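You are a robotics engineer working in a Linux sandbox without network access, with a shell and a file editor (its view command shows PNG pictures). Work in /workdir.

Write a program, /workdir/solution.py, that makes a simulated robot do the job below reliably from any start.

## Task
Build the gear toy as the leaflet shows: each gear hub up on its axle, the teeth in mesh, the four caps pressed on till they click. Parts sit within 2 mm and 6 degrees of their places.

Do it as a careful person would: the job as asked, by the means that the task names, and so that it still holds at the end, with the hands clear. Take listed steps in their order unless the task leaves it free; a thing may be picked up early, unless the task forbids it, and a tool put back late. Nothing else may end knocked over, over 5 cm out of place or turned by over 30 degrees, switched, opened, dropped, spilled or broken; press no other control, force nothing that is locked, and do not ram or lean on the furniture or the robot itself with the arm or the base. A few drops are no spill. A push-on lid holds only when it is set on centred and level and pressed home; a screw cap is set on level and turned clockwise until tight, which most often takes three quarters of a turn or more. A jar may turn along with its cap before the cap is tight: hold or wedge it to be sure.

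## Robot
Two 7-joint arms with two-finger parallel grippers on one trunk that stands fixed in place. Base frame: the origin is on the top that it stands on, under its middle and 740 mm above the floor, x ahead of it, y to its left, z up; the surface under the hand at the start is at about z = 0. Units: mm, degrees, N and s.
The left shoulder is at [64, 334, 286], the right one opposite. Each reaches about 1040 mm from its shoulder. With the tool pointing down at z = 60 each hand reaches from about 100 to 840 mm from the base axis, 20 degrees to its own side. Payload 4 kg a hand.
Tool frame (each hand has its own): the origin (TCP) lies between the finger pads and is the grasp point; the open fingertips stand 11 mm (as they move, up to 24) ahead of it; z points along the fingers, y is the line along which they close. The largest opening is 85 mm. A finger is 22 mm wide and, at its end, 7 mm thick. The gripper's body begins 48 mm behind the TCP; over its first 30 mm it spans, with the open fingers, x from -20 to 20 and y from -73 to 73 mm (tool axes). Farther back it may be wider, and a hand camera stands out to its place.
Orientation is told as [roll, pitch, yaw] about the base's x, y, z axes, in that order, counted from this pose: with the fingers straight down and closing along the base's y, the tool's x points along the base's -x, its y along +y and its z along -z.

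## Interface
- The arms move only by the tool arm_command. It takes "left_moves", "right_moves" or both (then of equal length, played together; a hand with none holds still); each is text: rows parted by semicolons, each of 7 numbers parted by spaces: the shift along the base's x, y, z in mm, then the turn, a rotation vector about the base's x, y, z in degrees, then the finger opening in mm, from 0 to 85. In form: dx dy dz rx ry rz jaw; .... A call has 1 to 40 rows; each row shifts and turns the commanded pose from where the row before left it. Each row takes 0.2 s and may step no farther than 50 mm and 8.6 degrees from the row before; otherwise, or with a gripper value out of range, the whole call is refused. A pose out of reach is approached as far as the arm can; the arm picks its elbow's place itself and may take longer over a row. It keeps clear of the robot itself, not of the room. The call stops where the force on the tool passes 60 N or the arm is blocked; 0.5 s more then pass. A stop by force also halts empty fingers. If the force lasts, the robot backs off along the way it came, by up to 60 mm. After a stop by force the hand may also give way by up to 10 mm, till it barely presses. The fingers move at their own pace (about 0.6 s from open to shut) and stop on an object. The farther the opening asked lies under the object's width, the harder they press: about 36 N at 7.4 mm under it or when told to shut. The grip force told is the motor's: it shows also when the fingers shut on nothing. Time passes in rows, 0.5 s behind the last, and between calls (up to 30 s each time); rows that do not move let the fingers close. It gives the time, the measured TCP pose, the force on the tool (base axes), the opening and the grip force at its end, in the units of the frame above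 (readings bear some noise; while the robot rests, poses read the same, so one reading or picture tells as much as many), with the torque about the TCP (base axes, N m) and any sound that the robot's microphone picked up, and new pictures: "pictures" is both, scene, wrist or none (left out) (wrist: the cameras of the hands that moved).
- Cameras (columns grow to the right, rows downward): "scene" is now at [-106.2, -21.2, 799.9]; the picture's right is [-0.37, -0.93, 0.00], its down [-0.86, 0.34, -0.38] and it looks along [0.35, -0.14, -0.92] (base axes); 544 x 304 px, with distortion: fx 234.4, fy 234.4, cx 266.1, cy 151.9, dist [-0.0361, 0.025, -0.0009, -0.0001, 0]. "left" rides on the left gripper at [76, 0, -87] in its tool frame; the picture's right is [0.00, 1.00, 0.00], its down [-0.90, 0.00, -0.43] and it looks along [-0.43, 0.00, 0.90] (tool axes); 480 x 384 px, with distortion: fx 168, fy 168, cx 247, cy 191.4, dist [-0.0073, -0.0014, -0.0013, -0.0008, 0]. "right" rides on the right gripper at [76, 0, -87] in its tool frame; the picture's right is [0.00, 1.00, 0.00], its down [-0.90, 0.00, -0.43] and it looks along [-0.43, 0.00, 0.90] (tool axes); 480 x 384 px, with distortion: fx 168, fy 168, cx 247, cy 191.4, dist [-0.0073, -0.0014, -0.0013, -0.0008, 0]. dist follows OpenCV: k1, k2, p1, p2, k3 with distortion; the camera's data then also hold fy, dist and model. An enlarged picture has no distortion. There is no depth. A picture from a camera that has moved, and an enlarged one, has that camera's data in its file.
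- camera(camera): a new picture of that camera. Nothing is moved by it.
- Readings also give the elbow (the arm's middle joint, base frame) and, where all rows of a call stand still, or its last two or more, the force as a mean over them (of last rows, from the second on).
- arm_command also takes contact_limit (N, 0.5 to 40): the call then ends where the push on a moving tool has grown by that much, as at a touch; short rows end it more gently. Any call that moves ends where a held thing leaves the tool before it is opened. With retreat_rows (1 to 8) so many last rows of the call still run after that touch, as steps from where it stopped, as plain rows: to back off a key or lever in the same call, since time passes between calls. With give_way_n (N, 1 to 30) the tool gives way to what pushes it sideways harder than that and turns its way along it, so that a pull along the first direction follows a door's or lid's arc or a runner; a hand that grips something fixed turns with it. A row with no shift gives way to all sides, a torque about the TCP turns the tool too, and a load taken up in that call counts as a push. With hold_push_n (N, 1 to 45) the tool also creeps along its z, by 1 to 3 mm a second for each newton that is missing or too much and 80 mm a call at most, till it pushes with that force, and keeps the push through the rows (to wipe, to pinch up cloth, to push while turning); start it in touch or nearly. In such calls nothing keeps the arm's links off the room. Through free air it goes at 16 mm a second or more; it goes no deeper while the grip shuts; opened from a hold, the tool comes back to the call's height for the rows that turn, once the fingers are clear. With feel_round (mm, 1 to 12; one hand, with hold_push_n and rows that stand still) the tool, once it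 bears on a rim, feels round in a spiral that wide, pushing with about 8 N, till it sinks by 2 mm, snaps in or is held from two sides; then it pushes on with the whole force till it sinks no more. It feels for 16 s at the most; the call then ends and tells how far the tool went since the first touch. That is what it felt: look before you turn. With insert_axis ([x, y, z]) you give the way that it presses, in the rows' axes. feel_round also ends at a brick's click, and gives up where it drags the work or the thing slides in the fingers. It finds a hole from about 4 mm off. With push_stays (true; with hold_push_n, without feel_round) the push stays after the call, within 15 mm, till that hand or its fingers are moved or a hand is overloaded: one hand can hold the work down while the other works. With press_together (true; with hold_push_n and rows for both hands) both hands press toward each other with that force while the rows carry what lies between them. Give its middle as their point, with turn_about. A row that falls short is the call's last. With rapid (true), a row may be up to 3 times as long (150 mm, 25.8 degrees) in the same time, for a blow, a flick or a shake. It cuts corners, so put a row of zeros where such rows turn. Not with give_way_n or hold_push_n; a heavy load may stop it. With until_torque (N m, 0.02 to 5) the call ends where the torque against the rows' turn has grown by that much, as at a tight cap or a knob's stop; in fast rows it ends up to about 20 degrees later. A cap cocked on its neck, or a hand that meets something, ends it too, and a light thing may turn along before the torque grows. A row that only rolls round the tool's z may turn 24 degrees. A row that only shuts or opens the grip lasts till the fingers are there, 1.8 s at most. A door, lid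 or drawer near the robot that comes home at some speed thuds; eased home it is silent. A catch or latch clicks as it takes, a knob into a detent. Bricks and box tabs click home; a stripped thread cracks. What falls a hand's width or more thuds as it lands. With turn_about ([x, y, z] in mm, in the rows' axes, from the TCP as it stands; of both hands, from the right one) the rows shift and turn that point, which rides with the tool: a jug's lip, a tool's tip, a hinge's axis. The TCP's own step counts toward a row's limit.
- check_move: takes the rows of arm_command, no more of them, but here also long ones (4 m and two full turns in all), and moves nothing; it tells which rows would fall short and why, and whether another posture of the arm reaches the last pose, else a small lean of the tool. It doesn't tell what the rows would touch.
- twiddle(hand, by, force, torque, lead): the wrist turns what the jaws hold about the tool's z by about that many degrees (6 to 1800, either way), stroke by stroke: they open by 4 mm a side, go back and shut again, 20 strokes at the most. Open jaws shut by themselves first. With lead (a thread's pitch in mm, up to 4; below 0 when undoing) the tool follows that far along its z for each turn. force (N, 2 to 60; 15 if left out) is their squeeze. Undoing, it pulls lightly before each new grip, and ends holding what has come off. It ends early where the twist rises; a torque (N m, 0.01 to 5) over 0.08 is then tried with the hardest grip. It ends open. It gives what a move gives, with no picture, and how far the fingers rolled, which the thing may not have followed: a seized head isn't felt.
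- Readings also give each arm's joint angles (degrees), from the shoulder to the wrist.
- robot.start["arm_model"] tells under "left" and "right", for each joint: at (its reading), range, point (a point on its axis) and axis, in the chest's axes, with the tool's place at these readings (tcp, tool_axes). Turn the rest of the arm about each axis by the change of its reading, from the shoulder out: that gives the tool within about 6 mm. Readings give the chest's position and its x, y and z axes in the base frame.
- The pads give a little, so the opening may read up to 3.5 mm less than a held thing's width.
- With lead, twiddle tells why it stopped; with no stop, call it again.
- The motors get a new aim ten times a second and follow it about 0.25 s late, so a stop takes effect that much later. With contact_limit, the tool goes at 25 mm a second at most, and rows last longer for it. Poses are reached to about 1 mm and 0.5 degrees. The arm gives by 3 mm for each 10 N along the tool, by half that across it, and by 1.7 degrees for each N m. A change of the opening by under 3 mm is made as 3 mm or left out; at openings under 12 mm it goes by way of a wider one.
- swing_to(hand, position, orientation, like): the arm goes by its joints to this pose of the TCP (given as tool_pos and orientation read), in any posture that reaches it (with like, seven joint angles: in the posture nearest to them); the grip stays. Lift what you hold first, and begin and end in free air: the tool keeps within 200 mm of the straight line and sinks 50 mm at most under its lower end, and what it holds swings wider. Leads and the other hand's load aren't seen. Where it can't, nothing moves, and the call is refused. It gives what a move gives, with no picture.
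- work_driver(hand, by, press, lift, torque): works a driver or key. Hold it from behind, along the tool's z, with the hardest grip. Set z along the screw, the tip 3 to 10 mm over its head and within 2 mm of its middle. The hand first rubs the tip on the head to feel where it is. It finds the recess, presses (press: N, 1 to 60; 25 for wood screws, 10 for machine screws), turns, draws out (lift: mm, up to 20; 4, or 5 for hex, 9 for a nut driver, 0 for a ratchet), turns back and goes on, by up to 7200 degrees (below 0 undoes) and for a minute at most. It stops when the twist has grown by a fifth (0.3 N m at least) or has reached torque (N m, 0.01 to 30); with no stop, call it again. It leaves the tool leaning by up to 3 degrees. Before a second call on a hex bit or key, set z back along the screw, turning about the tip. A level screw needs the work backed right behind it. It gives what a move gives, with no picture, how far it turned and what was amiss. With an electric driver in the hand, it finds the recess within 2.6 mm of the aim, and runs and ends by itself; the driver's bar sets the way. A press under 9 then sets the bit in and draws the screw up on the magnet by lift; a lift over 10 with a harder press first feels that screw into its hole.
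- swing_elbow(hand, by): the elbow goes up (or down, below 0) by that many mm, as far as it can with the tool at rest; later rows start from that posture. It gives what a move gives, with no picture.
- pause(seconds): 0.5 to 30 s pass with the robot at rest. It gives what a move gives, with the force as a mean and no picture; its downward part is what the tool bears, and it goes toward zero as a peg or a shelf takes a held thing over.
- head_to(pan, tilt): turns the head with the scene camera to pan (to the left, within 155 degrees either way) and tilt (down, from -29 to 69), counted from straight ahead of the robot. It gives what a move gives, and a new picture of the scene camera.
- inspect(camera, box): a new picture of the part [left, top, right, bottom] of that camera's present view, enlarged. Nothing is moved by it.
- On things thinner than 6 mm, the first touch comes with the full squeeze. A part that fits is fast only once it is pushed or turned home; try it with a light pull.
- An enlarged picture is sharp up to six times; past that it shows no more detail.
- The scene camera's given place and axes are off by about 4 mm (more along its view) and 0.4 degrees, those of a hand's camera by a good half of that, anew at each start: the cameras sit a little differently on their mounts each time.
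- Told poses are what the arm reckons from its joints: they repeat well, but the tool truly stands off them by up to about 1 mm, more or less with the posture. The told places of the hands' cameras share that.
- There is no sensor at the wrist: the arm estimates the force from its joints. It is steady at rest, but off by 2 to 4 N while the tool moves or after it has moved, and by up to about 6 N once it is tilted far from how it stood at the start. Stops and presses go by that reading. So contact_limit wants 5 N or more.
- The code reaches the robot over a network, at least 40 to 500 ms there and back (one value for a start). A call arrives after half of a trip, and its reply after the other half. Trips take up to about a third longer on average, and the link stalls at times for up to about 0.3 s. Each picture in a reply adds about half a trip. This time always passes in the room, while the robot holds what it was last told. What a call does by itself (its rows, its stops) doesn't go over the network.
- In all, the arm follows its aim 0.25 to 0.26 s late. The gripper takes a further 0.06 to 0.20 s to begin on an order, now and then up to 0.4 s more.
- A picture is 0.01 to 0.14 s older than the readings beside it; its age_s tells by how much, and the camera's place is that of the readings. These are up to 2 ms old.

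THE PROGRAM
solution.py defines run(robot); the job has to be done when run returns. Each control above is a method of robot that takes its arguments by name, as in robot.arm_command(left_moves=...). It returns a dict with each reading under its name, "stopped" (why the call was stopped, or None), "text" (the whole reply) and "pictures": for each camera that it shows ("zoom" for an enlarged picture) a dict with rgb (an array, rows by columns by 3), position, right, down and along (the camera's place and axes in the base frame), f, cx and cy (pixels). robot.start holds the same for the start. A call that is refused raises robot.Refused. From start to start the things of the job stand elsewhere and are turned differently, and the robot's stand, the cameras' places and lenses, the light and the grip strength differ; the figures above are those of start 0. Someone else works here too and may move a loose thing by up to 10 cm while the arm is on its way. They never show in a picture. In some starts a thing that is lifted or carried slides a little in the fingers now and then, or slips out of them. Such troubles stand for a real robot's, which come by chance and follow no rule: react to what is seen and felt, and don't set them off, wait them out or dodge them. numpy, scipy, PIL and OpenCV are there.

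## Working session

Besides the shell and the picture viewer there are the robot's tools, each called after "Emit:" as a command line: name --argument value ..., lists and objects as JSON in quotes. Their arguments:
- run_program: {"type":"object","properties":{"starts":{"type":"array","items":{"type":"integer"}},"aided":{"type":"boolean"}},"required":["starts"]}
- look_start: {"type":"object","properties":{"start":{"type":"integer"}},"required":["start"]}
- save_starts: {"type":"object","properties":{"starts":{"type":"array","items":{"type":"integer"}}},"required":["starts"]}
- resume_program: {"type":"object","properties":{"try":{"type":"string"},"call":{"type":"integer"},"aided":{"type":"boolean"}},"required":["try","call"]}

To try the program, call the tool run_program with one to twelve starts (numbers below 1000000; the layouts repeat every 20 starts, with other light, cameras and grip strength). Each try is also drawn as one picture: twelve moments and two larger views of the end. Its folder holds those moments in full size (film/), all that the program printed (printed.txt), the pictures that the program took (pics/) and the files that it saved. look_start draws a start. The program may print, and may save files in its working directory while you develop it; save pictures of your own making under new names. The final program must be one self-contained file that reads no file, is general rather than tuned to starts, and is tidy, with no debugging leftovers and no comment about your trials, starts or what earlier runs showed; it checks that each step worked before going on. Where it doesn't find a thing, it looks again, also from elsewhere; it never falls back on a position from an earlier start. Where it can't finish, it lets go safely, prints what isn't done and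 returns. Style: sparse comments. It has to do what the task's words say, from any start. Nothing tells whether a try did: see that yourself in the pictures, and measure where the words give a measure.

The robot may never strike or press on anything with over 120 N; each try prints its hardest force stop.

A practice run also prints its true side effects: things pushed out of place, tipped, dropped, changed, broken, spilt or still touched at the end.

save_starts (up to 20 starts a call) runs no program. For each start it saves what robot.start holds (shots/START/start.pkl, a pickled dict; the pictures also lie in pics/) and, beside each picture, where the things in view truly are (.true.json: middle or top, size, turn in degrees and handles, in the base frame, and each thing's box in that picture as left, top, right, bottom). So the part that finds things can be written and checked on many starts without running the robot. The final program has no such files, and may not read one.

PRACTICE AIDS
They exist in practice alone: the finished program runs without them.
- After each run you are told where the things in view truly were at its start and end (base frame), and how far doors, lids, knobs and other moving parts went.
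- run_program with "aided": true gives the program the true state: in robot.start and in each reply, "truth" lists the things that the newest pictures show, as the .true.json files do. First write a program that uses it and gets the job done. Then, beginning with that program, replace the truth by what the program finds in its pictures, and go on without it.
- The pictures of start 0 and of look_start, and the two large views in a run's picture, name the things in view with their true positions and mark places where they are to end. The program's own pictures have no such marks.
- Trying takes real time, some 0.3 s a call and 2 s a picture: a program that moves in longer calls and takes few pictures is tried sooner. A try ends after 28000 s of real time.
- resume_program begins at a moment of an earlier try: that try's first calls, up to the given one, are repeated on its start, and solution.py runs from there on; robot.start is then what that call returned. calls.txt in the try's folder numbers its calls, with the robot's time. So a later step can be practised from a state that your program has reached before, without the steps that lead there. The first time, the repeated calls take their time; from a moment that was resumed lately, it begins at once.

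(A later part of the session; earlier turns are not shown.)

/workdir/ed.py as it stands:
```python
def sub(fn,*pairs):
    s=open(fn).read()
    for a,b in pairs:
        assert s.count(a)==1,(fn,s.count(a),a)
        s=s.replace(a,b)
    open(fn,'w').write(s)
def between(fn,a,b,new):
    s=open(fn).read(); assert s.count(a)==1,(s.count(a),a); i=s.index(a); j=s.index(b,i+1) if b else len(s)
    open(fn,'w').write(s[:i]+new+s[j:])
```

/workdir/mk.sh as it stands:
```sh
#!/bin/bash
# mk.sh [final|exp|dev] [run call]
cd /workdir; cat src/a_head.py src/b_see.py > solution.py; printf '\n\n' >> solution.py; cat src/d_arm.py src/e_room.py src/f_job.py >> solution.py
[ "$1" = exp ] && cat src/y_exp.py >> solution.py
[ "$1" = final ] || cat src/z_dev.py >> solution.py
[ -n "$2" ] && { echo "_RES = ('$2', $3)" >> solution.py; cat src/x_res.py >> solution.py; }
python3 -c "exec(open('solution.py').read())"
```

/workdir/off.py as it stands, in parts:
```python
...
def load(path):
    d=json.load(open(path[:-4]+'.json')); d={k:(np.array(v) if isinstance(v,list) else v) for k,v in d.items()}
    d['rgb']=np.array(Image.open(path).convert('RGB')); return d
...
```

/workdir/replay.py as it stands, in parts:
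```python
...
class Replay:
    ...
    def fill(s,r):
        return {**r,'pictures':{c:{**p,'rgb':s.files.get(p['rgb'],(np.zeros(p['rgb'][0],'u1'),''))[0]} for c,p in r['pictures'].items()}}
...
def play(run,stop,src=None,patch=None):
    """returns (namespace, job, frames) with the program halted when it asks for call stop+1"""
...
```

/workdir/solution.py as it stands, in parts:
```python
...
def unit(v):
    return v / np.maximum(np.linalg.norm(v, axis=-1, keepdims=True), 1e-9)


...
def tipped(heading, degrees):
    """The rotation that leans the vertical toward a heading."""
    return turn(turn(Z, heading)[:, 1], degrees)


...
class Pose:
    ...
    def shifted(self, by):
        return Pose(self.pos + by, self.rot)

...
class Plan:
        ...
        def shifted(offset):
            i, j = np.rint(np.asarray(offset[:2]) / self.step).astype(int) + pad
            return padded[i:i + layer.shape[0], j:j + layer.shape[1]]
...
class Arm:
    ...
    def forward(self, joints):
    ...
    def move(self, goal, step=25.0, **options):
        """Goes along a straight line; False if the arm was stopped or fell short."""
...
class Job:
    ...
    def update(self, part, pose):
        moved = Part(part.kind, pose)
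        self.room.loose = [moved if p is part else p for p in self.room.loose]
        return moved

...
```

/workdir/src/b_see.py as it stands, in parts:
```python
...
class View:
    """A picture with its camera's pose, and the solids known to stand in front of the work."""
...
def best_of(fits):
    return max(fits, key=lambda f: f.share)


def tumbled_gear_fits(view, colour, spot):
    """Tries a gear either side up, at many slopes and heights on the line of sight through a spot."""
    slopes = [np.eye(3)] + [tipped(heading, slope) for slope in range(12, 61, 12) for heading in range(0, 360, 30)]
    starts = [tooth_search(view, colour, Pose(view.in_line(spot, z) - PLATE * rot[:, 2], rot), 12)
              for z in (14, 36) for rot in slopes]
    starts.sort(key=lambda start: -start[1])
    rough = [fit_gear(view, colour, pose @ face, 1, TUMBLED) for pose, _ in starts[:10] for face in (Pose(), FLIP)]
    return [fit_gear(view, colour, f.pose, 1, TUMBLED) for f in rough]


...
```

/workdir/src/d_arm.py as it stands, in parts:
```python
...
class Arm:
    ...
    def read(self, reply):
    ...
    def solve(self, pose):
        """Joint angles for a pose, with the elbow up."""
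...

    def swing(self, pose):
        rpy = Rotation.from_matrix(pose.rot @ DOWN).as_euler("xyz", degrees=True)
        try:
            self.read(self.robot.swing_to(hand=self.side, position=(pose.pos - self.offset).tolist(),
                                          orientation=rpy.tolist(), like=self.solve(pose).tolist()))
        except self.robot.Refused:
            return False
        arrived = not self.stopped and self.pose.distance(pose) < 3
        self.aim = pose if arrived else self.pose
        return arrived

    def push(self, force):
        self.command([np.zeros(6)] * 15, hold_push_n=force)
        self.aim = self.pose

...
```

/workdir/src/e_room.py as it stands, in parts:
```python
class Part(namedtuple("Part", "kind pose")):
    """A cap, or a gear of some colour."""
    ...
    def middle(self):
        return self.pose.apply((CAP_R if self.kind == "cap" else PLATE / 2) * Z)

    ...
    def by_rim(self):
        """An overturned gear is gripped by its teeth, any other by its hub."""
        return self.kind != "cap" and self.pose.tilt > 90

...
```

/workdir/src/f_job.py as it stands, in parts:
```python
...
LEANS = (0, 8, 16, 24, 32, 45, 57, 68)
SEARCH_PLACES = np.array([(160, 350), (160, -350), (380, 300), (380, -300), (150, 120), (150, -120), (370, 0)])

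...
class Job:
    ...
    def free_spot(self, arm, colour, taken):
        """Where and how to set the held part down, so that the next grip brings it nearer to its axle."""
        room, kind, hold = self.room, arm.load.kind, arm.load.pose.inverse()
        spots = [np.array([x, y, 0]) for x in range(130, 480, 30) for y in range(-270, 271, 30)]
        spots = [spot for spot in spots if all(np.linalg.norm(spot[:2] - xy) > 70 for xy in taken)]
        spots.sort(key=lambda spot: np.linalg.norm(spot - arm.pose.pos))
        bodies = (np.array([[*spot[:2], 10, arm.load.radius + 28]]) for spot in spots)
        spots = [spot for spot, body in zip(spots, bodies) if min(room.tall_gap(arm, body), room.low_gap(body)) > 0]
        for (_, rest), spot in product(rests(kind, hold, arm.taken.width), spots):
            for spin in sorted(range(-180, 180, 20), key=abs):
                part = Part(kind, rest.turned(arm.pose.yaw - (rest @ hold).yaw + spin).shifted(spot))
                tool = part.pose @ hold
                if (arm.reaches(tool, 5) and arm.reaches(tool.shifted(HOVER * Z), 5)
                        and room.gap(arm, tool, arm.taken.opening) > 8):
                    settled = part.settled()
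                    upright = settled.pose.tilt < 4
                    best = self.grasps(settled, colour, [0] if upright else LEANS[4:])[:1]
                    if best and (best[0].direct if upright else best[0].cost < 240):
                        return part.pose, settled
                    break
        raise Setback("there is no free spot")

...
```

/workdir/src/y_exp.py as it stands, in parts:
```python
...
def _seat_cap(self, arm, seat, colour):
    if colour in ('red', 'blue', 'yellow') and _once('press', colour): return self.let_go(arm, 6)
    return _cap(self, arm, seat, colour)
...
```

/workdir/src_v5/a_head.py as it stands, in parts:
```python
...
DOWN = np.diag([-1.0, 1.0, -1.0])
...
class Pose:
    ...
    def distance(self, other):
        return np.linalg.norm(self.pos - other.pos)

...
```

```bash
cd /workdir && python3 - <<'E'
import pickle
rec=pickle.load(open('runs/024_start2/rec.pkl','rb')); last=None
for n,(name,k,r) in enumerate(rec[:300]):
    if isinstance(r,str): continue
    for t in r.get('truth') or []:
        if t['name']=='gear board':
            c=[round(v) for v in t['centre']]
            if c!=last and last: print('before',ln,last,'now',n,c)
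            last=c; ln=n
E
awk '/^ *#2[2-5][0-9] /' runs/024_start2/trace.txt | grep -v REFUSED | cut -c1-150 | sed 's/(arr,[a-z,]*)//' | tail -24
```

```text
before 105 [280, 51, 26] now 106 [282, 144, 26]
   #220 > free_spot right red () = ([220.00 -150.00 33.70 y128.3 r[ 20.56 -67.23]],red[217.48 -151.27 0.00 y147.7 r[-0. -0.]])
   #220 > travel right [221.08 -149.45 106.39 y26.7 r40.4]
   #224 > look_at_load right = True Fit([342.24 60.03 29.13 y54.1 r[0.02 0.04]] 0.02 n230) red[2.12 0.00 4.36 y-78.1 r[-11.62 -68.88]]
   #225 t398.0 arm_command STOP stopped in row 4 (right hand): contact
   #225 > let_go right 18 
  #229 > pick red red
   #230 > travel right [404.08 -570.91 340.00 y-125.0 r0.0] 
   #233 > travel left [217.48 -151.27 122.00 y-32.3 r0.0] 
   #236 > spot left red[217.48 -151.27 0.00 y147.7 r[-0. -0.]]
    #237 > identify left red [ 234.51 -137.15    8.  ]  = Fit([234.02 -135.41 0.86 y53.7 r[-0.1  -0.13]] 1.00 n242)
   #238 > travel left [404.21 570.89 340.00 y125.0 r0.0] 
   #240 > travel right [234.02 -135.41 122.00 y53.7 r0.0] 
   #243 > spot right red[234.02 -135.41 0.86 y53.7 r[-0.1  -0.13]]
    #244 > identify right red [ 235.35 -136.43    8.  ]  = Fit([235.15 -136.61 0.94 y54.0 r[ 0.06 -0.13]] 1.00 n249)
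   #245 > close_on right red[235.15 -136.61 0.94 y54.0 r[ 0.06 -0.13]] [0.00 0.00 32.00 y-0.0 r0.0]
    #247 > measure right red[235.15 -136.61 0.94 y54.0 r[ 0.06 -0.13]] () = Fit([234.87 -136.59 0.87 y54.0 r[ 0.12 -0.21]] 1.00 n235)
    #250 > measure right red[234.87 -136.59 0.87 y54.0 r[ 0.12 -0.21]] (view) = Fit([234.86 -136.73 0.73 y54.0 r[ 0.1  -0.19]] 1.00 n176)
  #253 > aim_at_axle right red
   #253 > travel right [400.13 64.32 99.38 y-176.4 r0.0] 
   #255 > look_at_load right = True Fit([400.49 64.49 67.90 y-176.2 r[-0.02  0.2 ]] 0.99 n171) red[-0.34 -0.22 31.42 y0.1 r0.2]
   #256 > look_at_board right = Fit([283.14 142.68 0.22 y-173.0 r[0.07 0.13]] 0.97 n225)
   #259 > travel right [401.64 163.65 99.42 y-172.9 r0.2] 
```

```bash
cd /workdir && cat > t12.py <<'E'
import pickle,sys,numpy as np,glob
np.set_printoptions(precision=0,suppress=True,linewidth=200)
from replay import *
g,job,fr=play('runs/024_start10',10,src='solution.py'); globals().update(g)
rows=[]
for run in sorted(glob.glob('runs/02[0-4]*')):
  rec=pickle.load(open(f'{run}/rec.pkl','rb')); last={}; seen=set()
  class R: start={**rec[0][2],'pictures':Replay('runs/024_start10').start['pictures']} if 0 else None
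  R.start={**rec[0][2],'pictures':{c:{**p,'rgb':np.zeros(p['rgb'][0],'u1')} for c,p in rec[0][2]['pictures'].items()}}
  arms={a.side:a for a in Job(type('R',(),{'start':R.start,'Refused':Exception})).arms}; t0=0
  for n,(name,k,r) in enumerate(rec):
    if name=='swing_to' and k['hand'] in last:
        j0=np.array(last[k['hand']]); j1=np.array(k['like']); arm=arms[k['hand']]
        key=(tuple((j0/8).round()),tuple((j1/15).round()),isinstance(r,str))
        if key not in seen:
            seen.add(key)
            P=np.array([arm.forward(j)[0].pos for j in np.linspace(j0,j1,20)])
            d=unit(P[-1]-P[0]); t=np.clip((P-P[0])@d,0,np.linalg.norm(P[-1]-P[0])); dev=np.linalg.norm(P-P[0]-t[:,None]*d,axis=1).max(); sink=min(P[0,2],P[-1,2])-P[:,2].min()
            rows.append((run[5:],n,isinstance(r,str),j0,j1,dev,sink,None if isinstance(r,str) else r['t']-t0,P[0],P[-1]))
    if not isinstance(r,str):
        t0=r.get('t',t0)
        for s in arms:
            if s+'_joint angles' in r: last[s]=r[s+'_joint angles']
pickle.dump(rows,open('sw.pkl','wb'))
for r in rows:
    if r[0]=='024_start10' and 340<r[1]<362: print(*r[:5],round(r[5]),round(r[6]),r[8],r[9])
for lo,hi in ((0,100),(100,150),(150,200),(200,250),(250,400)):
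    print(lo,hi,[(sum(r[2] for r in rows if lo<=r[5]<hi and a<=r[6]<b),sum(not r[2] for r in rows if lo<=r[5]<hi and a<=r[6]<b)) for a,b in ((0,5),(5,20),(20,35),(35,300))])
E
python3 t12.py
```

```text
024_start10 350 False [ -2.  56.   0. 117. 149. -74.  -3.] [  -2.   21.    0.  111.  149. -109.  -24.] 26 0 [ 207. -181.   90.] [ 206. -181.  349.]
024_start10 351 True [  -2.   21.   -0.  111.  148. -109.  -25.] [ 84.  27.   0. 128.  31.  63.  19.] 328 36 [ 206. -181.  349.] [ 217. -176.  149.]
024_start10 352 True [  -2.   21.   -0.  111.  148. -109.  -25.] [55. 12.  0. 85. -0. 83. 13.] 383 34 [ 206. -181.  349.] [290.  -0. 350.]
024_start10 353 True [  -2.   21.   -0.  111.  148. -109.  -25.] [ 55.  12.   0.  85.  -0.  83. -24.] 383 34 [ 206. -181.  349.] [290.  -0. 350.]
024_start10 354 True [  -2.   21.   -0.  111.  148. -109.  -25.] [ 74.  11.   0. 102.  22. 104.  30.] 423 60 [ 206. -181.  349.] [ 218. -175.  350.]
024_start10 356 True [  -2.   21.   -0.  111.  148. -109.  -25.] [55. 12.  0. 85. -0. 83.  1.] 383 34 [ 206. -181.  349.] [290.   0. 350.]
024_start10 358 False [  -2.   21.   -0.  111.  148. -109.  -25.] [  -2.   20.    0.  110.  148. -111.  -26.] 0 0 [ 206. -181.  349.] [ 206. -181.  360.]
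0 100 [(5, 467), (0, 25), (0, 9), (1, 1)]
100 150 [(16, 66), (3, 3), (0, 0), (13, 0)]
150 200 [(9, 82), (3, 1), (5, 3), (9, 0)]
200 250 [(20, 33), (8, 1), (9, 3), (24, 0)]
250 400 [(39, 9), (23, 5), (29, 2), (85, 1)]
```

```bash
cd /workdir && python3 - <<'E'
from ed import *
between('src/d_arm.py','    def swing(self, pose):','    def push(','''    def strays(self, start, end):
        """Whether a swing between two sets of joint angles takes the tool far off its straight line."""
        way = np.array([self.forward(joints)[0].pos for joints in np.linspace(start, end, 9)])
        aside = cdist(way, np.linspace(way[0], way[-1], 30)).min(1)
        return aside.max() > 185 or way[:, 2].min() < way[[0, -1], 2].min() - 18

    def swing(self, goal):
        """Goes by the joints, in as many stages as it takes; False if the arm does not arrive."""
        for count in (1, 2, 3, 4):
            stages = np.linspace(self.joints, self.solve(goal), count + 1)
            if not any(map(self.strays, stages, stages[1:])):
                break
        for joints, pose in zip(stages[1:], [*(self.forward(joints)[0] for joints in stages[1:-1]), goal]):
            rpy = Rotation.from_matrix(pose.rot @ DOWN).as_euler("xyz", degrees=True)
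            try:
                self.read(self.robot.swing_to(hand=self.side, position=(pose.pos - self.offset).tolist(),
                                              orientation=rpy.tolist(), like=joints.tolist()))
            except self.robot.Refused:
                return False
            self.aim = self.pose
            if self.stopped or self.pose.distance(pose) > 3:
                return False
        self.aim = goal
        return True

''')
sub('src/f_job.py',('''        spots.sort(key=lambda spot: np.linalg.norm(spot - arm.pose.pos))
''','''        spots.sort(key=lambda spot: np.linalg.norm(spot - (arm.pose.pos + 2 * MIDFIELD) / 3))
'''),('SEARCH_PLACES = ','MIDFIELD = np.array([330, 0, 0])\nSEARCH_PLACES = '))
E
sed -i "s/if colour in ('red', 'blue', 'yellow') and _once('press', colour)/if colour in ('green',) and _once('press', colour)/" src/y_exp.py; ./mk.sh exp
```

```text
(no output)
```

Emit:
run_program --starts '[3,10,4]' --aided true

```text
start 3: the program ran to its end; ended at 551 s after 577 calls; force stops 0; side effects: none; picture: runs/025_start3/film.png
truly, at the start (base frame, mm): gear board middle [215.0, -42.0, 26.0], turned 124.0 degrees; red gear middle [381.0, -197.0, 17.0], turned 177.0 degrees; yellow gear middle [258.0, -231.0, 10.0], turned 43.0 degrees; blue gear middle [402.0, 95.0, 10.0], turned 124.0 degrees; green gear middle [275.0, 218.0, 10.0], turned -123.0 degrees; axle cap middle [144.0, 131.0, 9.0], turned -167.0 degrees; axle cap middle [174.0, 172.0, 9.0], turned 0.0 degrees; axle cap middle [412.0, -10.0, 9.0], turned -68.0 degrees; axle cap middle [461.0, -263.0, 9.0], turned 134.0 degrees; leaflet middle [573.0, 23.0, 133.0], turned -90.0 degrees; top plate middle [325.0, 485.0, 24.0],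 turned -86.0 degrees
truly, at the end (base frame, mm): gear board middle [215.0, -42.0, 26.0], turned 124.0 degrees; red gear middle [454.0, 5.0, 7.0], turned -65.0 degrees; yellow gear middle [258.0, -231.0, 10.0], turned 43.0 degrees; blue gear middle [402.0, 95.0, 10.0], turned 124.0 degrees; green gear middle [275.0, 218.0, 10.0], turned -123.0 degrees; axle cap middle [144.0, 131.0, 9.0], turned -167.0 degrees; axle cap middle [174.0, 172.0, 9.0], turned 0.0 degrees; axle cap middle [408.0, -13.0, 9.0], turned -70.0 degrees; axle cap middle [461.0, -263.0, 9.0], turned 134.0 degrees; lantern rib middle [360.0, 623.0, 75.0], turned -90.0 degrees; lantern rib middle [315.0, 623.0, 75.0], turned -90.0 degrees; lantern rib middle [270.0, 623.0, 75.0], turned -90.0 degrees; top plate middle [325.0, 485.0, 24.0], turned -86.0 degrees; leaflet middle [579.0, 800.0, 133.0], turned -90.0 degrees
Setback: FLIPPED
Setback: the part cannot be set down
Setback: the part cannot be set down
Setback: the part cannot be set down
Setback: the part cannot be set down
Setback: the part cannot be set down
Setback: the part cannot be set down
Not done: the red gear, the yellow gear, the blue gear, the green gear, the red gear's cap, the yellow gear's cap, the blue gear's cap, the green gear's cap
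calls 577 time 550.9 cpu 81

start 10: the program ran to its end; ended at 1483 s after 746 calls; force stops 0; side effects: none; picture: runs/025_start10/film.png
truly, at the start (base frame, mm): gear board middle [286.0, 81.0, 26.0], turned 71.0 degrees; red gear middle [137.0, -150.0, 17.0], turned -104.0 degrees; yellow gear middle [196.0, -265.0, 10.0], turned 118.0 degrees; blue gear middle [235.0, 279.0, 10.0], turned -76.0 degrees; green gear middle [431.0, -33.0, 10.0], turned -89.0 degrees; axle cap middle [462.0, 65.0, 9.0], turned -106.0 degrees; axle cap middle [362.0, 274.0, 9.0], turned 167.0 degrees; axle cap middle [343.0, -184.0, 9.0], turned -44.0 degrees; axle cap middle [354.0, -244.0, 9.0], turned 60.0 degrees; leaflet middle [598.0, 142.0, 133.0], turned -90.0 degrees
truly, at the end (base frame, mm): gear board middle [287.0, 81.0, 26.0], turned 71.0 degrees; red gear middle [273.0, 22.0, 39.0], turned 71.0 degrees; yellow gear middle [261.0, 73.0, 32.0], turned -64.0 degrees; blue gear middle [273.0, -89.0, 31.0], turned -53.0 degrees; green gear middle [415.0, 34.0, 10.0], turned -89.0 degrees; axle cap middle [462.0, 65.0, 9.0], turned -106.0 degrees; axle cap middle [362.0, 274.0, 9.0], turned 167.0 degrees; axle cap middle [343.0, -184.0, 9.0], turned -44.0 degrees; axle cap middle [354.0, -244.0, 9.0], turned 60.0 degrees; lantern rib middle [410.0, 673.0, 75.0], turned -90.0 degrees; lantern rib middle [365.0, 673.0, 75.0], turned -90.0 degrees; lantern rib middle [320.0, 673.0, 75.0], turned -90.0 degrees; top plate middle [375.0, 535.0, 24.0], turned -86.0 degrees; white base middle [311.0, -825.0, 18.0], turned -92.0 degrees; leaflet middle [629.0, 850.0, 133.0], turned -90.0 degrees; lantern base middle [335.0, 850.0, 78.0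], turned -90.0 degrees
Setback: FLIPPED
Setback: FLIPPED
Setback: FLIPPED
Setback: no blue part is to be seen
Setback: no blue part is to be seen
Setback: no blue part is to be seen
Setback: no blue part is to be seen
Setback: no blue part is to be seen
Setback: no blue part is to be seen
Setback: no blue part is to be seen
Not done: the blue gear, the green gear, the red gear's cap, the yellow gear's cap, the blue gear's cap, the green gear's cap
calls 746 time 1482.8 cpu 87

start 4: the program ran to its end; ended at 1046 s after 447 calls; force stops 0; side effects: none; picture: runs/025_start4/film.png
truly, at the start (base frame, mm): gear board middle [330.0, 67.0, 26.0], turned 179.0 degrees; red gear middle [415.0, -122.0, 17.0], turned -25.0 degrees; yellow gear middle [214.0, -329.0, 10.0], turned -66.0 degrees; blue gear middle [261.0, 220.0, 10.0], turned 69.0 degrees; green gear middle [470.0, 355.0, 10.0], turned 3.0 degrees; axle cap middle [488.0, -46.0, 9.0], turned 29.0 degrees; axle cap middle [338.0, 211.0, 9.0], turned 21.0 degrees; axle cap middle [422.0, -228.0, 9.0], turned -101.0 degrees; axle cap middle [356.0, -286.0, 9.0], turned 73.0 degrees; leaflet middle [620.0, 43.0, 133.0], turned -89.0 degrees; top plate middle [375.0, 535.0, 24.0], turned -86.0 degrees
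truly, at the end (base frame, mm): gear board middle [330.0, 67.0, 26.0], turned 179.0 degrees; red gear middle [351.0, -77.0, 32.0], turned 102.0 degrees; yellow gear middle [214.0, -329.0, 10.0], turned -66.0 degrees; blue gear middle [261.0, 220.0, 10.0], turned 69.0 degrees; green gear middle [470.0, 355.0, 10.0], turned 3.0 degrees; axle cap middle [488.0, -46.0, 9.0], turned 29.0 degrees; axle cap middle [338.0, 211.0, 9.0], turned 21.0 degrees; axle cap middle [422.0, -228.0, 9.0], turned -101.0 degrees; axle cap middle [356.0, -286.0, 9.0], turned 73.0 degrees; lantern rib middle [410.0, 673.0, 75.0], turned -90.0 degrees; lantern rib middle [365.0, 673.0, 75.0], turned -90.0 degrees; lantern rib middle [320.0, 673.0, 75.0], turned -90.0 degrees; top plate middle [375.0, 535.0, 24.0], turned -86.0 degrees; white base middle [311.0, -825.0, 18.0], turned -92.0 degrees; lantern base middle [335.0, 850.0, 78.0], turned -90.0 degrees; leaflet middle [629.0, 850.0, 133.0], turned -90.0 degrees
Setback: FLIPPED
Setback: no red part is to be seen
Setback: no red part is to be seen
Setback: no red part is to be seen
Setback: no red part is to be seen
Setback: no red part is to be seen
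Setback: no red part is to be seen
Not done: the red gear, the yellow gear, the blue gear, the green gear, the red gear's cap, the yellow gear's cap, the blue gear's cap, the green gear's cap
calls 447 time 1045.6 cpu 38
```

```bash
cd /workdir; python3 summ.py runs/025* | sed -E 's/( [LR]\([^)]*\))( [LR]\([^)]*\)){2,}/\1../g; s/the (left|right) arm found no way/NOWAY/g' | cut -c1-330; awk '/FLIPPED/{f=1} f' runs/025_start3/trace.txt >/dev/null; awk '/> fit_part/{n++} n==2' runs/025_start3/trace.txt | grep -E "< pick|free_spot|travel|REFUSED|STOP|posture" | head -16 | cut -c1-300 | sed -E 's/([0-9]\.[0-9])[0-9]+/\1/g'
```

```text
== runs/025_start10
S
 #41 red: id0.99 c DOWN ! FLIPPED => z21.8 y69 0.01 S id(1.00 z24.17 25.0)
 #87 red: id(0.97 z24.01 24.6) c DOWN REF ! NOWAY REF REF REF REF ! NOWAY REF REF REF REF ! NOWAY REF REF REF REF ! NOWAY R(0.01 z21.8 y69) id0.98 id0.98 c R(0.99 -0.46 -0.23 31.74) 24.6 R(0.95 z46.6 y71) 0.3 => z23.0 y72 1.00
 #159 yel: id0.98 c DOWN ! FLIPPED => z22.3 y70 0.05 S id(1.00 z21.61 0.5)
 #213 yel: id(0.96 z21.93 0.3) c DOWN R(0.05 z22.3 y70) id0.98 c R(1.00 -0.96 -0.19 32.22) 24.3 R(1.00 z46.4 y-120) -0.1 => z22.8 y74 1.00
 #270 blu: id0.99 c DOWN ! NOWAY REF ! NOWAY REF ! NOWAY REF REF REF REF ! NOWAY ! FLIPPED => z26.0 y73 0.07 S id(0.30 z29.08 46.6) id(0.26 z18.37 25.0)
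 #369 blu: ! no blue part is to be seen => z26.1 y72 0.08 S id(0.24 z13.48 [-11.91 -22.45])
 #431 blu: ! no blue part is to be seen => z26.9 y59 0.05 S id(0.28 z8.22 [ 7.55 10.86])
 #494 blu: ! no blue part is to be seen => z21.8 y69 0.05 S id0.25
 #557 blu: ! no blue part is to be seen => z25.3 y72 0.06 S id(0.11 z29.38 [-0.23 56.34]) id(0.21 z10.50 [-10.41  -9.77])
 #617 blu: ! no blue part is to be seen => z22.2 y69 0.06 S id(0.60 z51.28 29.2)
 #682 blu: ! no blue part is to be seen => z25.0 y72 0.08 S id(0.18 z20.44 [ 33.08 -20.47])
 #744 blu: ! no blue part is to be seen
== runs/025_start3
S
 #40 red: id1.00 c DOWN REF ! NOWAY ! FLIPPED => z20.4 y10 0.01 S id(0.99 z23.97 24.7)
 #93 red: ! NOWAY id(0.99 z23.20 24.7) c DOWN ! NOWAY ! the part cannot be set down DOWN ! NOWAY REF ! NOWAY REF REF REF REF ! NOWAY REF REF REF REF ! NOWAY REF REF REF REF ! NOWAY REF REF REF REF ! NOWAY REF REF REF REF ! NOWAY REF REF REF REF ! NOWAY REF REF REF REF ! NOWAY REF REF REF REF ! NOWAY REF REF REF REF ! NOWAY REF R
== runs/025_start4
S
 #42 red: id1.00 c DOWN ! FLIPPED => z29.9 y118 0.02 S id(0.07 z27.65 [-29.79 -44.68])
 #133 red: ! no red part is to be seen => z29.8 y54 0.01 S
 #196 red: ! no red part is to be seen => z28.3 y119 0.01 S id(0.25 z20.93 16.4)
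 #261 red: ! no red part is to be seen => z28.5 y-107 0.03 S id(0.17 z31.18 [-54.34 -26.97])
 #322 red: ! no red part is to be seen => z27.8 y-19 0.03 S id(0.27 z30.47 47.1)
 #383 red: ! no red part is to be seen => z29.7 y116 0.01 S
 #445 red: ! no red part is to be seen
   #93 > travel right [407.8 -131.0 115.1 y100.3 r45.0]
   #93 > travel right [407.1 -131.1 115.1 y90.3 r45.0] 
  < pick = Grasp(124 right [3.8 -0.6 3.8 y170.0 r45.0] False) red[2.3 -0.0 3.9 y91.8 r[ -1.9 -69.3]]
   #109 > free_spot right red () = ([400.0 -90.0 33.7 y1.5 r[69.9 -2.2]],red[399.9 -92.8 0.0 y4.8 r[-0. -0.]])
   #109 > travel right [400.0 -89.1 106.2 y89.8 r40.6]
   #109 > free_spot right red () = ([400.0 -90.0 33.7 y-18.5 r[ 64.9 -26.0]],red[399.0 -92.6 0.0 y-15.2 r[-0.  0.]])
   #109 > travel right [400.2 -89.2 106.2 y69.8 r40.6]
   #109 > free_spot right red () = ([400.0 -90.0 33.7 y21.5 r[66.5 21.8]],red[400.9 -92.6 0.0 y24.8 r[ 0. -0.]])
   #109 > travel right [399.7 -89.2 106.2 y109.8 r40.6]
   #109 > free_spot right red () = ([400.0 -90.0 33.7 y41.5 r[55.0 43.2]],red[401.8 -92.1 0.0 y44.8 r[-0.  0.]])
   #109 > travel right [399.4 -89.3 106.2 y129.8 r40.6]
   #109 > free_spot right red () = ([400.0 -90.0 33.7 y61.5 r[36.9 59.4]],red[402.4 -91.4 0.0 y64.8 r[0. 0.]])
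   #109 > travel right [399.3 -89.5 106.2 y149.8 r40.6]
   #109 > free_spot right red () = ([400.0 -90.0 33.7 y-158.5 r[-66.5 -21.8]],red[399.0 -87.3 0.0 y-155.2 r[ 0. -0.]])
   #109 > travel right [400.2 -90.7 106.2 y-70.2 r40.6]
   #109 > free_spot right red () = ([400.0 -90.0 33.7 y-178.5 r[-69.9   2.2]],red[400.0 -87.1 0.0 y-175.2 r[0. 0.]])
```

View /workdir/runs/025_start3/film.png

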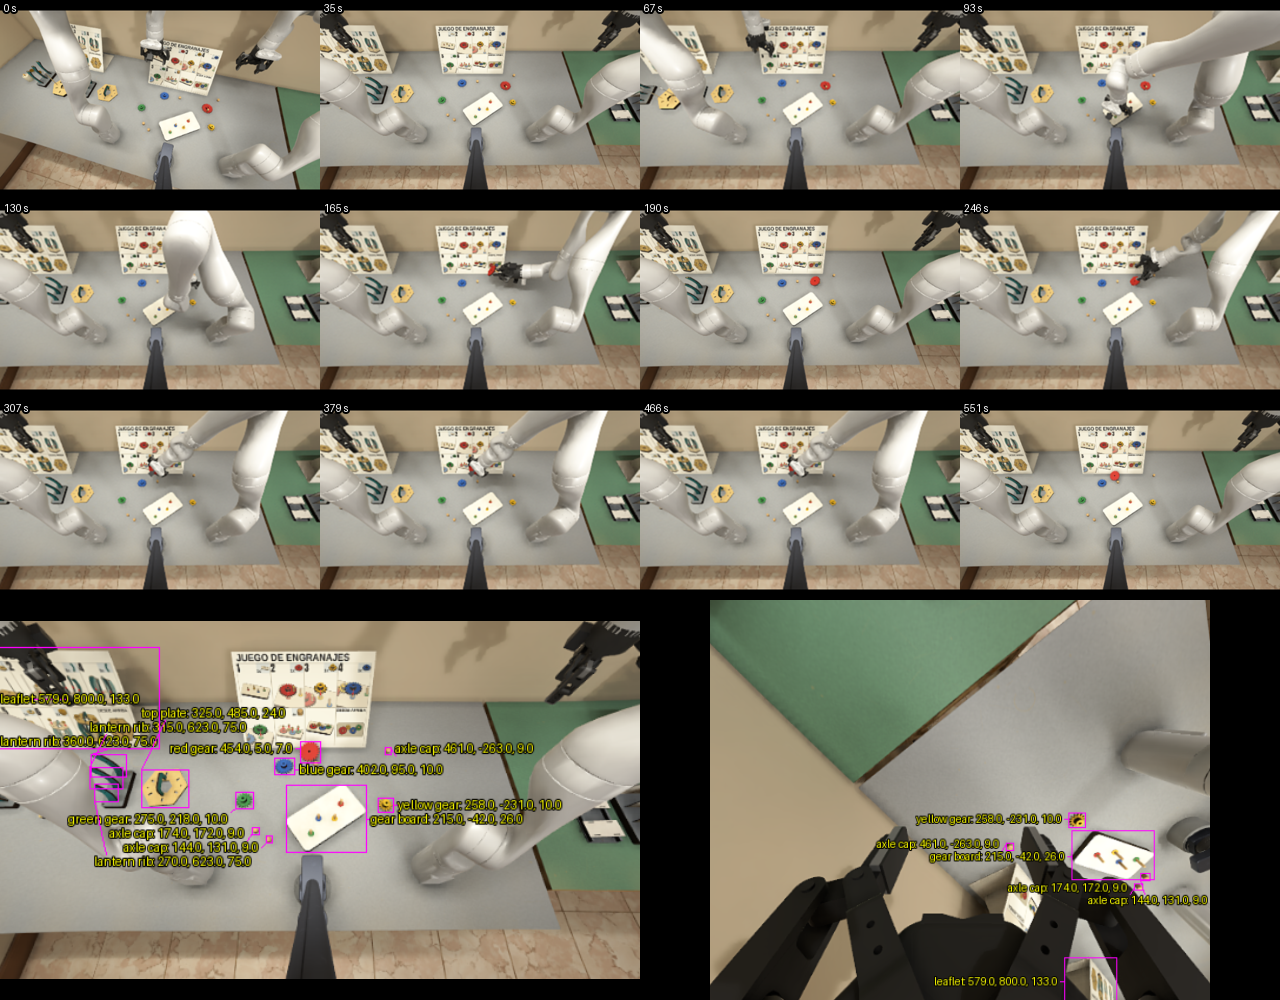

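```bash
cd /workdir && sed -i "s#runs/02\[0-4\]\*#runs/025*#; s/if r\[0\]=='024_start10' and 340<r\[1\]<362/if (r[0]=='025_start3' and 50<r[1]<135) or (r[0]=='025_start10' and r[2] and r[1]<112)/" t12.py && python3 t12.py | cut -c1-170
```

```text
025_start10 104 True [ 40.  31.  -2. 116. -94.  -6.  -5.] [  6.  28.   0. 120. -42.  61. -33.] 10 0 [497.  17. 127.] [ 311. -121.  157.]
025_start10 105 True [ 40.  31.  -2. 116. -94.  -6.  -5.] [  5.  41.   0. 106. -41.  61. -34.] 19 6 [497.  17. 127.] [ 401. -121.  107.]
025_start10 107 True [ 40.  31.  -2. 116. -94.  -6.  -5.] [  5.  33.   0. 103. -38.  70. -41.] 25 0 [497.  17. 127.] [ 401. -121.  177.]
025_start10 109 True [ 40.  31.  -2. 116. -94.  -6.  -5.] [  2.  33.   0. 119. -54.  52. -37.] 24 14 [497.  17. 127.] [ 400. -121.  127.]
025_start10 110 True [ 40.  31.  -2. 116. -94.  -6.  -5.] [  2.  27.   0. 116. -49.  57. -45.] 18 0 [497.  17. 127.] [ 400. -121.  177.]
025_start3 57 False [ 75.  46.   2. 142. -93. -55.  -9.] [  73.   26.    0.  140. -107.  -60.   15.] 5 0 [ 368. -191.   99.] [ 368. -192.  189.]
025_start3 58 True [  73.   26.   -0.  140. -106.  -60.   15.] [  5.  14.   0. 127.   0.  39.  -9.] 140 7 [ 368. -191.  189.] [ 360. -300.  139.]
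025_start3 59 False [  73.   26.   -0.  140. -106.  -60.   15.] [ 44.  20.  -0. 137. -96. -15.  -5.] 19 1 [ 368. -191.  189.] [ 387. -125.  116.]
025_start3 60 False [ 44.  20.  -0. 137. -97. -15.  -4.] [ 14.  13.  -0. 133. -85.  30. -25.] 17 0 [ 387. -125.  117.] [416. -81. 201.]
025_start3 61 False [ 15.  13.   1. 134. -86.  30. -24.] [-15.   7.   0. 130. -75.  74. -45.] 14 0 [416. -81. 201.] [ 391. -121.  360.]
025_start3 62 False [-11.   7.   5. 130. -75.  75. -45.] [-15.  49.   0. 141. -94.  68.  10.] 23 0 [ 393. -121.  360.] [ 391. -121.  139.]
025_start3 70 False [-14.  51.   1. 135. -87.  69.   1.] [-15.  13.   0. 127. -72.  77. -46.] 22 0 [ 393. -122.  122.] [ 392. -123.  340.]
025_start3 71 False [-14.  13.   1. 127. -72.  77. -46.] [-25.  14.   1. 105. -36.  80. -68.] 7 0 [ 392. -122.  340.] [ 412. -297.  299.]
025_start3 72 False [-22.  14.   3. 105. -36.  80. -68.] [-35.  15.   0.  83.  -0.  82. -90.] 18 2 [ 412. -296.  299.] [ 404. -571.  340.]
025_start3 81 False [-36.  15.  -0.  83.  -0.  82. -90.] [66. 32.  0. 99.  0. 49. -6.] 176 0 [403. 571. 340.] [245. -94. 125.]
025_start3 86 False [66. 32. -0. 99.  1. 49. -7.] [-35.  15.   0.  83.  -0.  82. -90.] 176 0 [244. -94. 125.] [404. 571. 340.]
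025_start3 89 False [-35.  15.  -0.  79.   0.  86. -90.] [34. 28.  0. 97. -0. 55. -4.] 90 0 [ 405. -571.  360.] [434. -72. 170.]
025_start3 94 False [33. 28. -2. 97.  1. 56. -5.] [  5.  11.   0. 124.  -0.  46.  -4.] 23 0 [434. -72. 170.] [ 360. -300.  170.]
025_start3 95 False [  6.  10.   1. 124.  -1.  45.  -3.] [  1.  15.   0. 122.  62.  -7. -26.] 67 0 [ 360. -300.  171.] [ 606. -288.  247.]
025_start3 96 False [  1.  15.  -0. 122.  63.  -6. -27.] [ -3.  20.   0. 120. 125. -59. -48.] 67 0 [ 606. -288.  247.] [ 407. -131.  220.]
025_start3 97 False [ -3.  20.   0. 120. 124. -59. -48.] [ -3.  35.   0. 125. 112. -49. -26.] 6 0 [ 407. -131.  220.] [ 407. -131.  115.]
025_start3 110 False [ -5.  37.  -2. 126. 110. -47. -23.] [ -3.  29.   0. 124. 117. -52. -35.] 2 0 [ 407. -132.  102.] [ 406. -131.  156.]
025_start3 111 False [ -4.  29.  -0. 124. 117. -52. -35.] [ 39.  28.  -0. 122.  93.  -5.   7.] 21 0 [ 407. -131.  157.] [430.  11. 114.]
025_start3 112 True [ 38.  28.  -2. 122.  95.  -4.   6.] [ 82.  28.   0. 121.  70.  41.  49.] 24 0 [431.  12. 114.] [309.  60. 156.]
025_start3 113 True [ 38.  28.  -2. 122.  95.  -4.   6.] [ 55.  28.   0. 111.  -0.  41. -32.] 36 2 [431.  12. 114.] [290.  -0. 114.]
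025_start3 114 True [ 38.  28.  -2. 122.  95.  -4.   6.] [  5.  18.   0. 129.   0.  33. -32.] 106 2 [431.  12. 114.] [ 360. -300.  114.]
025_start3 117 True [ 38.  28.  -2. 122.  95.  -4.   6.] [ 55.  28.   0. 111.  -0.  41. -41.] 36 2 [431.  12. 114.] [290.  -0. 114.]
025_start3 118 True [ 38.  28.  -2. 122.  95.  -4.   6.] [  5.  18.   0. 129.   0.  33. -40.] 106 2 [431.  12. 114.] [ 360. -300.  114.]
025_start3 120 True [ 38.  28.  -2. 122.  95.  -4.   6.] [ 55.  12.   0.  83.  -0.  85. -41.] 170 0 [431.  12. 114.] [290.  -0. 360.]
025_start3 125 True [ 38.  28.  -2. 122.  95.  -4.   6.] [ 64.  25.   0. 124.  63.  47.  45.] 17 0 [431.  12. 114.] [399. -90. 164.]
025_start3 127 True [ 38.  28.  -2. 122.  95.  -4.   6.] [ 64.   6.   0. 104.  43.  70.  81.] 99 0 [431.  12. 114.] [399. -90. 360.]
025_start3 128 True [ 38.  28.  -2. 122.  95.  -4.   6.] [ 55.  28.   0. 111.  -0.  41.  31.] 36 2 [431.  12. 114.] [290.  -0. 114.]
025_start3 132 True [ 38.  28.  -2. 122.  95.  -4.   6.] [ 55.  12.   0.  83.  -0.  85. -36.] 170 0 [431.  12. 114.] [290.   0. 360.]
025_start3 133 True [ 38.  28.  -2. 122.  95.  -4.   6.] [83. 50.  0. 83. 35. 75. 40.] 78 0 [431.  12. 114.] [279.  91. 106.]
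0 100 [(56, 243), (3, 7), (0, 0), (0, 0)]
100 150 [(14, 48), (1, 0), (0, 0), (0, 0)]
150 200 [(11, 32), (0, 1), (0, 0), (0, 0)]
200 250 [(0, 0), (0, 0), (0, 0), (0, 0)]
250 400 [(0, 0), (0, 0), (0, 0), (0, 0)]
```

```bash
cd /workdir && ./mk.sh exp 025_start3 111 && cat >> solution.py <<'E'

def _probe(self, goal):
    r = self.robot
    if _calls[0] < 111: return _swing(self, goal)
    def sw(j):
        p = self.forward(np.array(j, float))[0]
        rpy = Rotation.from_matrix(p.rot @ DOWN).as_euler("xyz", degrees=True)
        try:
            self.read(r.swing_to(hand=self.side, position=p.pos.tolist(), orientation=rpy.tolist(), like=list(map(float, j)))); print('ok', j, self.joints.round()); return True
        except r.Refused as e: print('REF', j, self.joints.round())
    j = self.joints.round()
    for d in ((0,-5,0,0,0,0,0), (0,0,0,0,0,-20,0), (0,0,0,0,0,20,0), (-10,0,0,0,0,0,0)):
        if sw((j + d).tolist()): sw(j.tolist())
    self.move(self.aim.shifted(40 * Z)); print('moved', self.joints.round(), self.text[-200:])
    sw([64, 25, 0, 124, 63, 47, 45])
    raise SystemExit
_swing = Arm.swing
def _wrap(self, goal):
    ok = _swing(self, goal) if _calls[0] < 111 else False
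    if _calls[0] >= 111: _probe(self, goal)
    return ok
Arm.swing = _wrap
E
```

```text
(no output)
```

Emit:
resume_program --try "025_start3" --call 111 --aided true

```text
start 3: the program ran to its end; ended at 328 s after 11 calls; force stops 0; side effects: none; picture: runs/026_start3/film.png
truly, at the start (base frame, mm): gear board middle [215.0, -42.0, 26.0], turned 124.0 degrees; red gear middle [381.0, -197.0, 17.0], turned 177.0 degrees; yellow gear middle [258.0, -231.0, 10.0], turned 43.0 degrees; blue gear middle [402.0, 95.0, 10.0], turned 124.0 degrees; green gear middle [275.0, 218.0, 10.0], turned -123.0 degrees; axle cap middle [144.0, 131.0, 9.0], turned -167.0 degrees; axle cap middle [174.0, 172.0, 9.0], turned 0.0 degrees; axle cap middle [412.0, -10.0, 9.0], turned -68.0 degrees; axle cap middle [461.0, -263.0, 9.0], turned 134.0 degrees; leaflet middle [573.0, 23.0, 133.0], turned -90.0 degrees; top plate middle [325.0, 485.0, 24.0], turned -86.0 degrees
truly, at the end (base frame, mm): gear board middle [215.0, -42.0, 26.0], turned 124.0 degrees; red gear middle [403.0, -105.0, 36.0], turned 178.0 degrees; yellow gear middle [258.0, -231.0, 10.0], turned 43.0 degrees; blue gear middle [402.0, 95.0, 10.0], turned 124.0 degrees; green gear middle [275.0, 218.0, 10.0], turned -123.0 degrees; axle cap middle [144.0, 131.0, 9.0], turned -167.0 degrees; axle cap middle [174.0, 172.0, 9.0], turned 0.0 degrees; axle cap middle [390.0, -9.0, 9.0], turned -65.0 degrees; axle cap middle [461.0, -263.0, 9.0], turned 134.0 degrees; leaflet middle [573.0, 23.0, 133.0], turned -90.0 degrees; lantern rib middle [360.0, 623.0, 75.0], turned -90.0 degrees; lantern rib middle [315.0, 623.0, 75.0], turned -90.0 degrees; lantern rib middle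 [270.0, 623.0, 75.0], turned -90.0 degrees; top plate middle [325.0, 485.0, 24.0], turned -86.0 degrees; leaflet middle [579.0, 800.0, 133.0], turned -90.0 degrees
Setback: FLIPPED
Setback: the part cannot be set down
ok [82.0, 23.0, 0.0, 121.0, 70.0, 41.0, 49.0] [ 82.  23.  -1. 121.  70.  41.  49.]
ok [82.0, 28.0, -0.0, 121.0, 70.0, 41.0, 49.0] [ 82.  28.  -1. 121.  71.  42.  48.]
ok [82.0, 28.0, 0.0, 121.0, 70.0, 21.0, 49.0] [ 82.  28.  -1. 121.  71.  22.  48.]
ok [82.0, 28.0, -0.0, 121.0, 70.0, 41.0, 49.0] [ 82.  28.  -1. 121.  70.  41.  49.]
ok [82.0, 28.0, 0.0, 121.0, 70.0, 61.0, 49.0] [ 81.  28.  -1. 121.  70.  62.  49.]
ok [82.0, 28.0, -0.0, 121.0, 70.0, 41.0, 49.0] [ 82.  28.  -1. 121.  70.  42.  49.]
ok [72.0, 28.0, 0.0, 121.0, 70.0, 41.0, 49.0] [ 74.  28.   3. 121.  69.  40.  50.]
ok [82.0, 28.0, -0.0, 121.0, 70.0, 41.0, 49.0] [ 81.  28.  -2. 121.  70.  42.  49.]
moved [ 79.  23.  -4. 118.  63.  46.  59.] , 674.0]
right joints allow a turn about the tool's z of: [320.0, -120.0]
chest position: [0.0, -0.1, 286.0]
chest axes: [[1.0, 0.0, 0.0], [0.0, 1.0, 0.0], [0.0, 0.0, 1.0]]
head pan, tilt: [0.1, 65.1]
ok [64, 25, 0, 124, 63, 47, 45] [ 63.  25.  -1. 124.  63.  47.  45.]
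^^
  File "solution.py", line 1843, in g
    try: r = f(self, *a, **k)
             ~^^^^^^^^^^^^^^^
  File "solution.py", line 1125, in travel
    if all(arm.swing(stop) for stop in route) and arm.move(goal):
       ~~~^^^^^^^^^^^^^^^^^^^^^^^^^^^^^^^^^^^
  File "solution.py", line 1125, in <genexpr>
    if all(arm.swing(stop) for stop in route) and arm.move(goal):
           ~~~~~~~~~^^^^^^
  File "solution.py", line 1926, in _wrap
    if _calls[0] >= 111: _probe(self, goal)
                         ~~~~~~^^^^^^^^^^^^
  File "solution.py", line 1922, in _probe
    raise SystemExit
SystemExit

calls 122 time 327.8 cpu 23
```

```bash
cd /workdir && python3 - <<'E'
import pickle
for run in ('025_start3','026_start3'):
  rec=pickle.load(open(f'runs/{run}/rec.pkl','rb'))
  for n in range(107,116):
    name,k,r=rec[n]
    if isinstance(r,str): print(n,name,'REF',[round(v) for v in k['like']]); continue
    if name!='inspect': print(n,name,r.get('t'),r.get('right_width'),r.get('right_finger_force'),r.get('right_tool_pos'),r.get('right_joint angles'),[l[:80] for l in r['text'].split('\n') if 'sound' in l or 'left the' in l])
E
```

```text
108 arm_command 263.2 71.5 25.3 [406.9, -130.7, 23.7] [-6.1, 50.2, -3.7, 125.6, 98.2, -42.6, -6.4] []
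109 arm_command 265.1 71.5 25.3 [406.9, -131.0, 101.4] [-4.9, 37.2, -1.9, 125.8, 109.5, -47.1, -23.4] []
110 swing_to 277.0 71.5 25.2 [407.1, -130.8, 156.3] [-3.6, 28.7, -0.3, 124.0, 116.9, -52.1, -35.3] []
111 swing_to 281.6 71.5 25.4 [431.0, 11.4, 113.6] [38.2, 28.3, -1.5, 122.2, 94.8, -4.5, 5.5] []
112 swing_to REF [82, 28, 0, 121, 70, 41, 49]
113 swing_to REF [55, 28, 0, 111, 0, 41, -32]
114 swing_to REF [5, 18, 0, 129, 0, 33, -32]
115 swing_to REF [55, 28, 0, 111, 0, 41, -32]
108 arm_command 263.2 71.5 25.3 [406.9, -130.7, 23.7] [-6.1, 50.2, -3.7, 125.6, 98.2, -42.6, -6.4] []
109 arm_command 265.1 71.5 25.3 [406.9, -131.0, 101.4] [-4.9, 37.2, -1.9, 125.8, 109.5, -47.1, -23.4] []
110 swing_to 277.0 71.5 25.2 [407.1, -130.8, 156.3] [-3.6, 28.7, -0.3, 124.0, 116.9, -52.1, -35.3] []
111 swing_to 281.6 71.5 25.4 [431.0, 11.4, 113.6] [38.2, 28.3, -1.5, 122.2, 94.8, -4.5, 5.5] []
112 swing_to 310.1 63.1 0.1 [309.6, 60.6, 156.0] [81.7, 27.7, -0.1, 120.7, 70.1, 41.3, 49.0] []
113 swing_to 311.4 63.1 0.2 [307.3, 70.3, 189.6] [81.5, 22.9, -0.7, 120.9, 70.1, 41.3, 49.1] []
114 swing_to 312.7 63.1 0.0 [305.7, 60.0, 152.1] [81.6, 28.1, -0.9, 121.0, 70.6, 41.5, 48.4] []
115 swing_to 314.9 63.1 0.1 [227.6, 126.9, 120.4] [81.5, 28.1, -1.0, 121.0, 70.8, 21.7, 48.1] []
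```

```bash
cd /workdir && python3 - <<'E'
from ed import *
between('src/d_arm.py','    def swing(self, goal):','    def push(','''    def swing(self, goal):
        """Goes by the joints, in as many stages as it takes; False if the arm does not arrive."""
        for count in (1, 2, 3, 4):
            stages = np.linspace(self.joints, self.solve(goal), count + 1)
            if not any(map(self.strays, stages, stages[1:])):
                break
        poses = [*(self.forward(joints)[0] for joints in stages[1:-1]), goal]
        return all(map(self.swing_stage, poses, stages[1:]))

    def swing_stage(self, pose, joints):
        rpy = Rotation.from_matrix(pose.rot @ DOWN).as_euler("xyz", degrees=True)
        try:
            self.read(self.robot.swing_to(hand=self.side, position=(pose.pos - self.offset).tolist(),
                                          orientation=rpy.tolist(), like=joints.tolist()))
        except self.robot.Refused:
            straight_wrist = abs(self.joints[5]) < 15
            return straight_wrist and self.pose.distance(pose) < 260 and self.move(pose, contact_limit=15)
        arrived = not self.stopped and self.pose.distance(pose) < 3
        self.aim = pose if arrived else self.pose
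        return arrived

''')
E
./mk.sh exp 025_start3 109
```

```text
(no output)
```

Emit:
resume_program --try "025_start3" --call 109 --aided true

```text
start 3: the program ran to its end; ended at 918 s after 259 calls; force stops 0; side effects: none; picture: runs/027_start3/film.png
truly, at the start (base frame, mm): gear board middle [215.0, -42.0, 26.0], turned 124.0 degrees; red gear middle [381.0, -197.0, 17.0], turned 177.0 degrees; yellow gear middle [258.0, -231.0, 10.0], turned 43.0 degrees; blue gear middle [402.0, 95.0, 10.0], turned 124.0 degrees; green gear middle [275.0, 218.0, 10.0], turned -123.0 degrees; axle cap middle [144.0, 131.0, 9.0], turned -167.0 degrees; axle cap middle [174.0, 172.0, 9.0], turned 0.0 degrees; axle cap middle [412.0, -10.0, 9.0], turned -68.0 degrees; axle cap middle [461.0, -263.0, 9.0], turned 134.0 degrees; leaflet middle [573.0, 23.0, 133.0], turned -90.0 degrees; top plate middle [325.0, 485.0, 24.0], turned -86.0 degrees
truly, at the end (base frame, mm): gear board middle [215.0, -42.0, 26.0], turned 124.0 degrees; red gear middle [403.0, -105.0, 36.0], turned 178.0 degrees; yellow gear middle [258.0, -231.0, 10.0], turned 43.0 degrees; blue gear middle [402.0, 95.0, 10.0], turned 124.0 degrees; green gear middle [275.0, 218.0, 10.0], turned -123.0 degrees; axle cap middle [144.0, 131.0, 9.0], turned -167.0 degrees; axle cap middle [174.0, 172.0, 9.0], turned 0.0 degrees; axle cap middle [412.0, -10.0, 9.0], turned -68.0 degrees; axle cap middle [461.0, -263.0, 9.0], turned 134.0 degrees; lantern rib middle [360.0, 623.0, 75.0], turned -90.0 degrees; lantern rib middle [315.0, 623.0, 75.0], turned -90.0 degrees; lantern rib middle [270.0, 623.0, 75.0], turned -90.0 degrees; top plate middle [325.0, 485.0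, 24.0], turned -86.0 degrees; leaflet middle [579.0, 800.0, 133.0], turned -90.0 degrees
Setback: FLIPPED
Setback: the part cannot be set down
Setback: the red part is not in the fingers
Setback: no red part is to be seen
Setback: no red part is to be seen
Setback: no red part is to be seen
Setback: no red part is to be seen
Not done: the red gear, the yellow gear, the blue gear, the green gear, the red gear's cap, the yellow gear's cap, the blue gear's cap, the green gear's cap
calls 368 time 917.4 cpu 49
```

```bash
cd /workdir && python3 - <<'E'
from ed import *
sub('src/b_see.py',('''    slopes = [np.eye(3)] + [tipped(heading, slope) for slope in range(12, 61, 12) for heading in range(0, 360, 30)]
''','''    slopes = [np.eye(3)] + [tipped(heading, slope) for slope in (12, 24, 36, 48, 60, 90)
                            for heading in range(0, 360, 30 if slope < 90 else 15)]
'''))
sub('src/e_room.py',('self.kind != "cap" and self.pose.tilt > 90','self.kind != "cap" and self.pose.tilt > 75'))
E
./mk.sh exp; cat > t13.py <<'E'
from replay import *
import re,time,sys
for run in ('runs/025_start4','runs/025_start10','runs/027_start3'):
  g={}; exec(open('solution.py').read().split('# ---- development only')[0].split('_done = set')[0],g); globals().update(g)
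  r=Replay(run); T=open(run+'/trace.txt').read()
  for m in re.finditer(r'#(\d+) > identify (\w+) (red|blue) \[\s*(\S+)\s+(\S+)\s+(\S+)\s*\].*Fit\(.*\] (\S+) n',T):
    if float(m[7])>0.65: continue
    n=int(m[1])+1; rep=r.fill(r.rec[n][2]); view=View(rep['pictures']['zoom']); spot=np.array([float(m[4]),float(m[5]),8]); t=time.time()
    f=best_of(tumbled_gear_fits(view,m[3],spot))
    tr=[(np.round(t['centre']),t['tilt']) for t in rep.get('truth',[]) if t['name']==m[3]+' gear']
    print(run[5:],n,m[7],'->',round(f.share,2),Part(m[3],f.pose).middle.round(),round(f.pose.tilt),'cos',round(unit(view.pose.pos-f.pose.pos)@f.pose.axis,2),tr,round(time.time()-t,1))
E
python3 t13.py
```

```text
Traceback (most recent call last):
  File "/workdir/t13.py", line 5, in <module>
    r=Replay(run); T=open(run+'/trace.txt').read()
  File "/workdir/replay.py", line 7, in __init__
    s.rec=pickle.load(open(f'{run}/rec.pkl','rb')); s.n=0; s.stop=stop; s.files={}
                      ~~~~^^^^^^^^^^^^^^^^^^^^^^^
FileNotFoundError: [Errno 2] No such file or directory: '<function run at 0x7f12c606a160>/rec.pkl'
```

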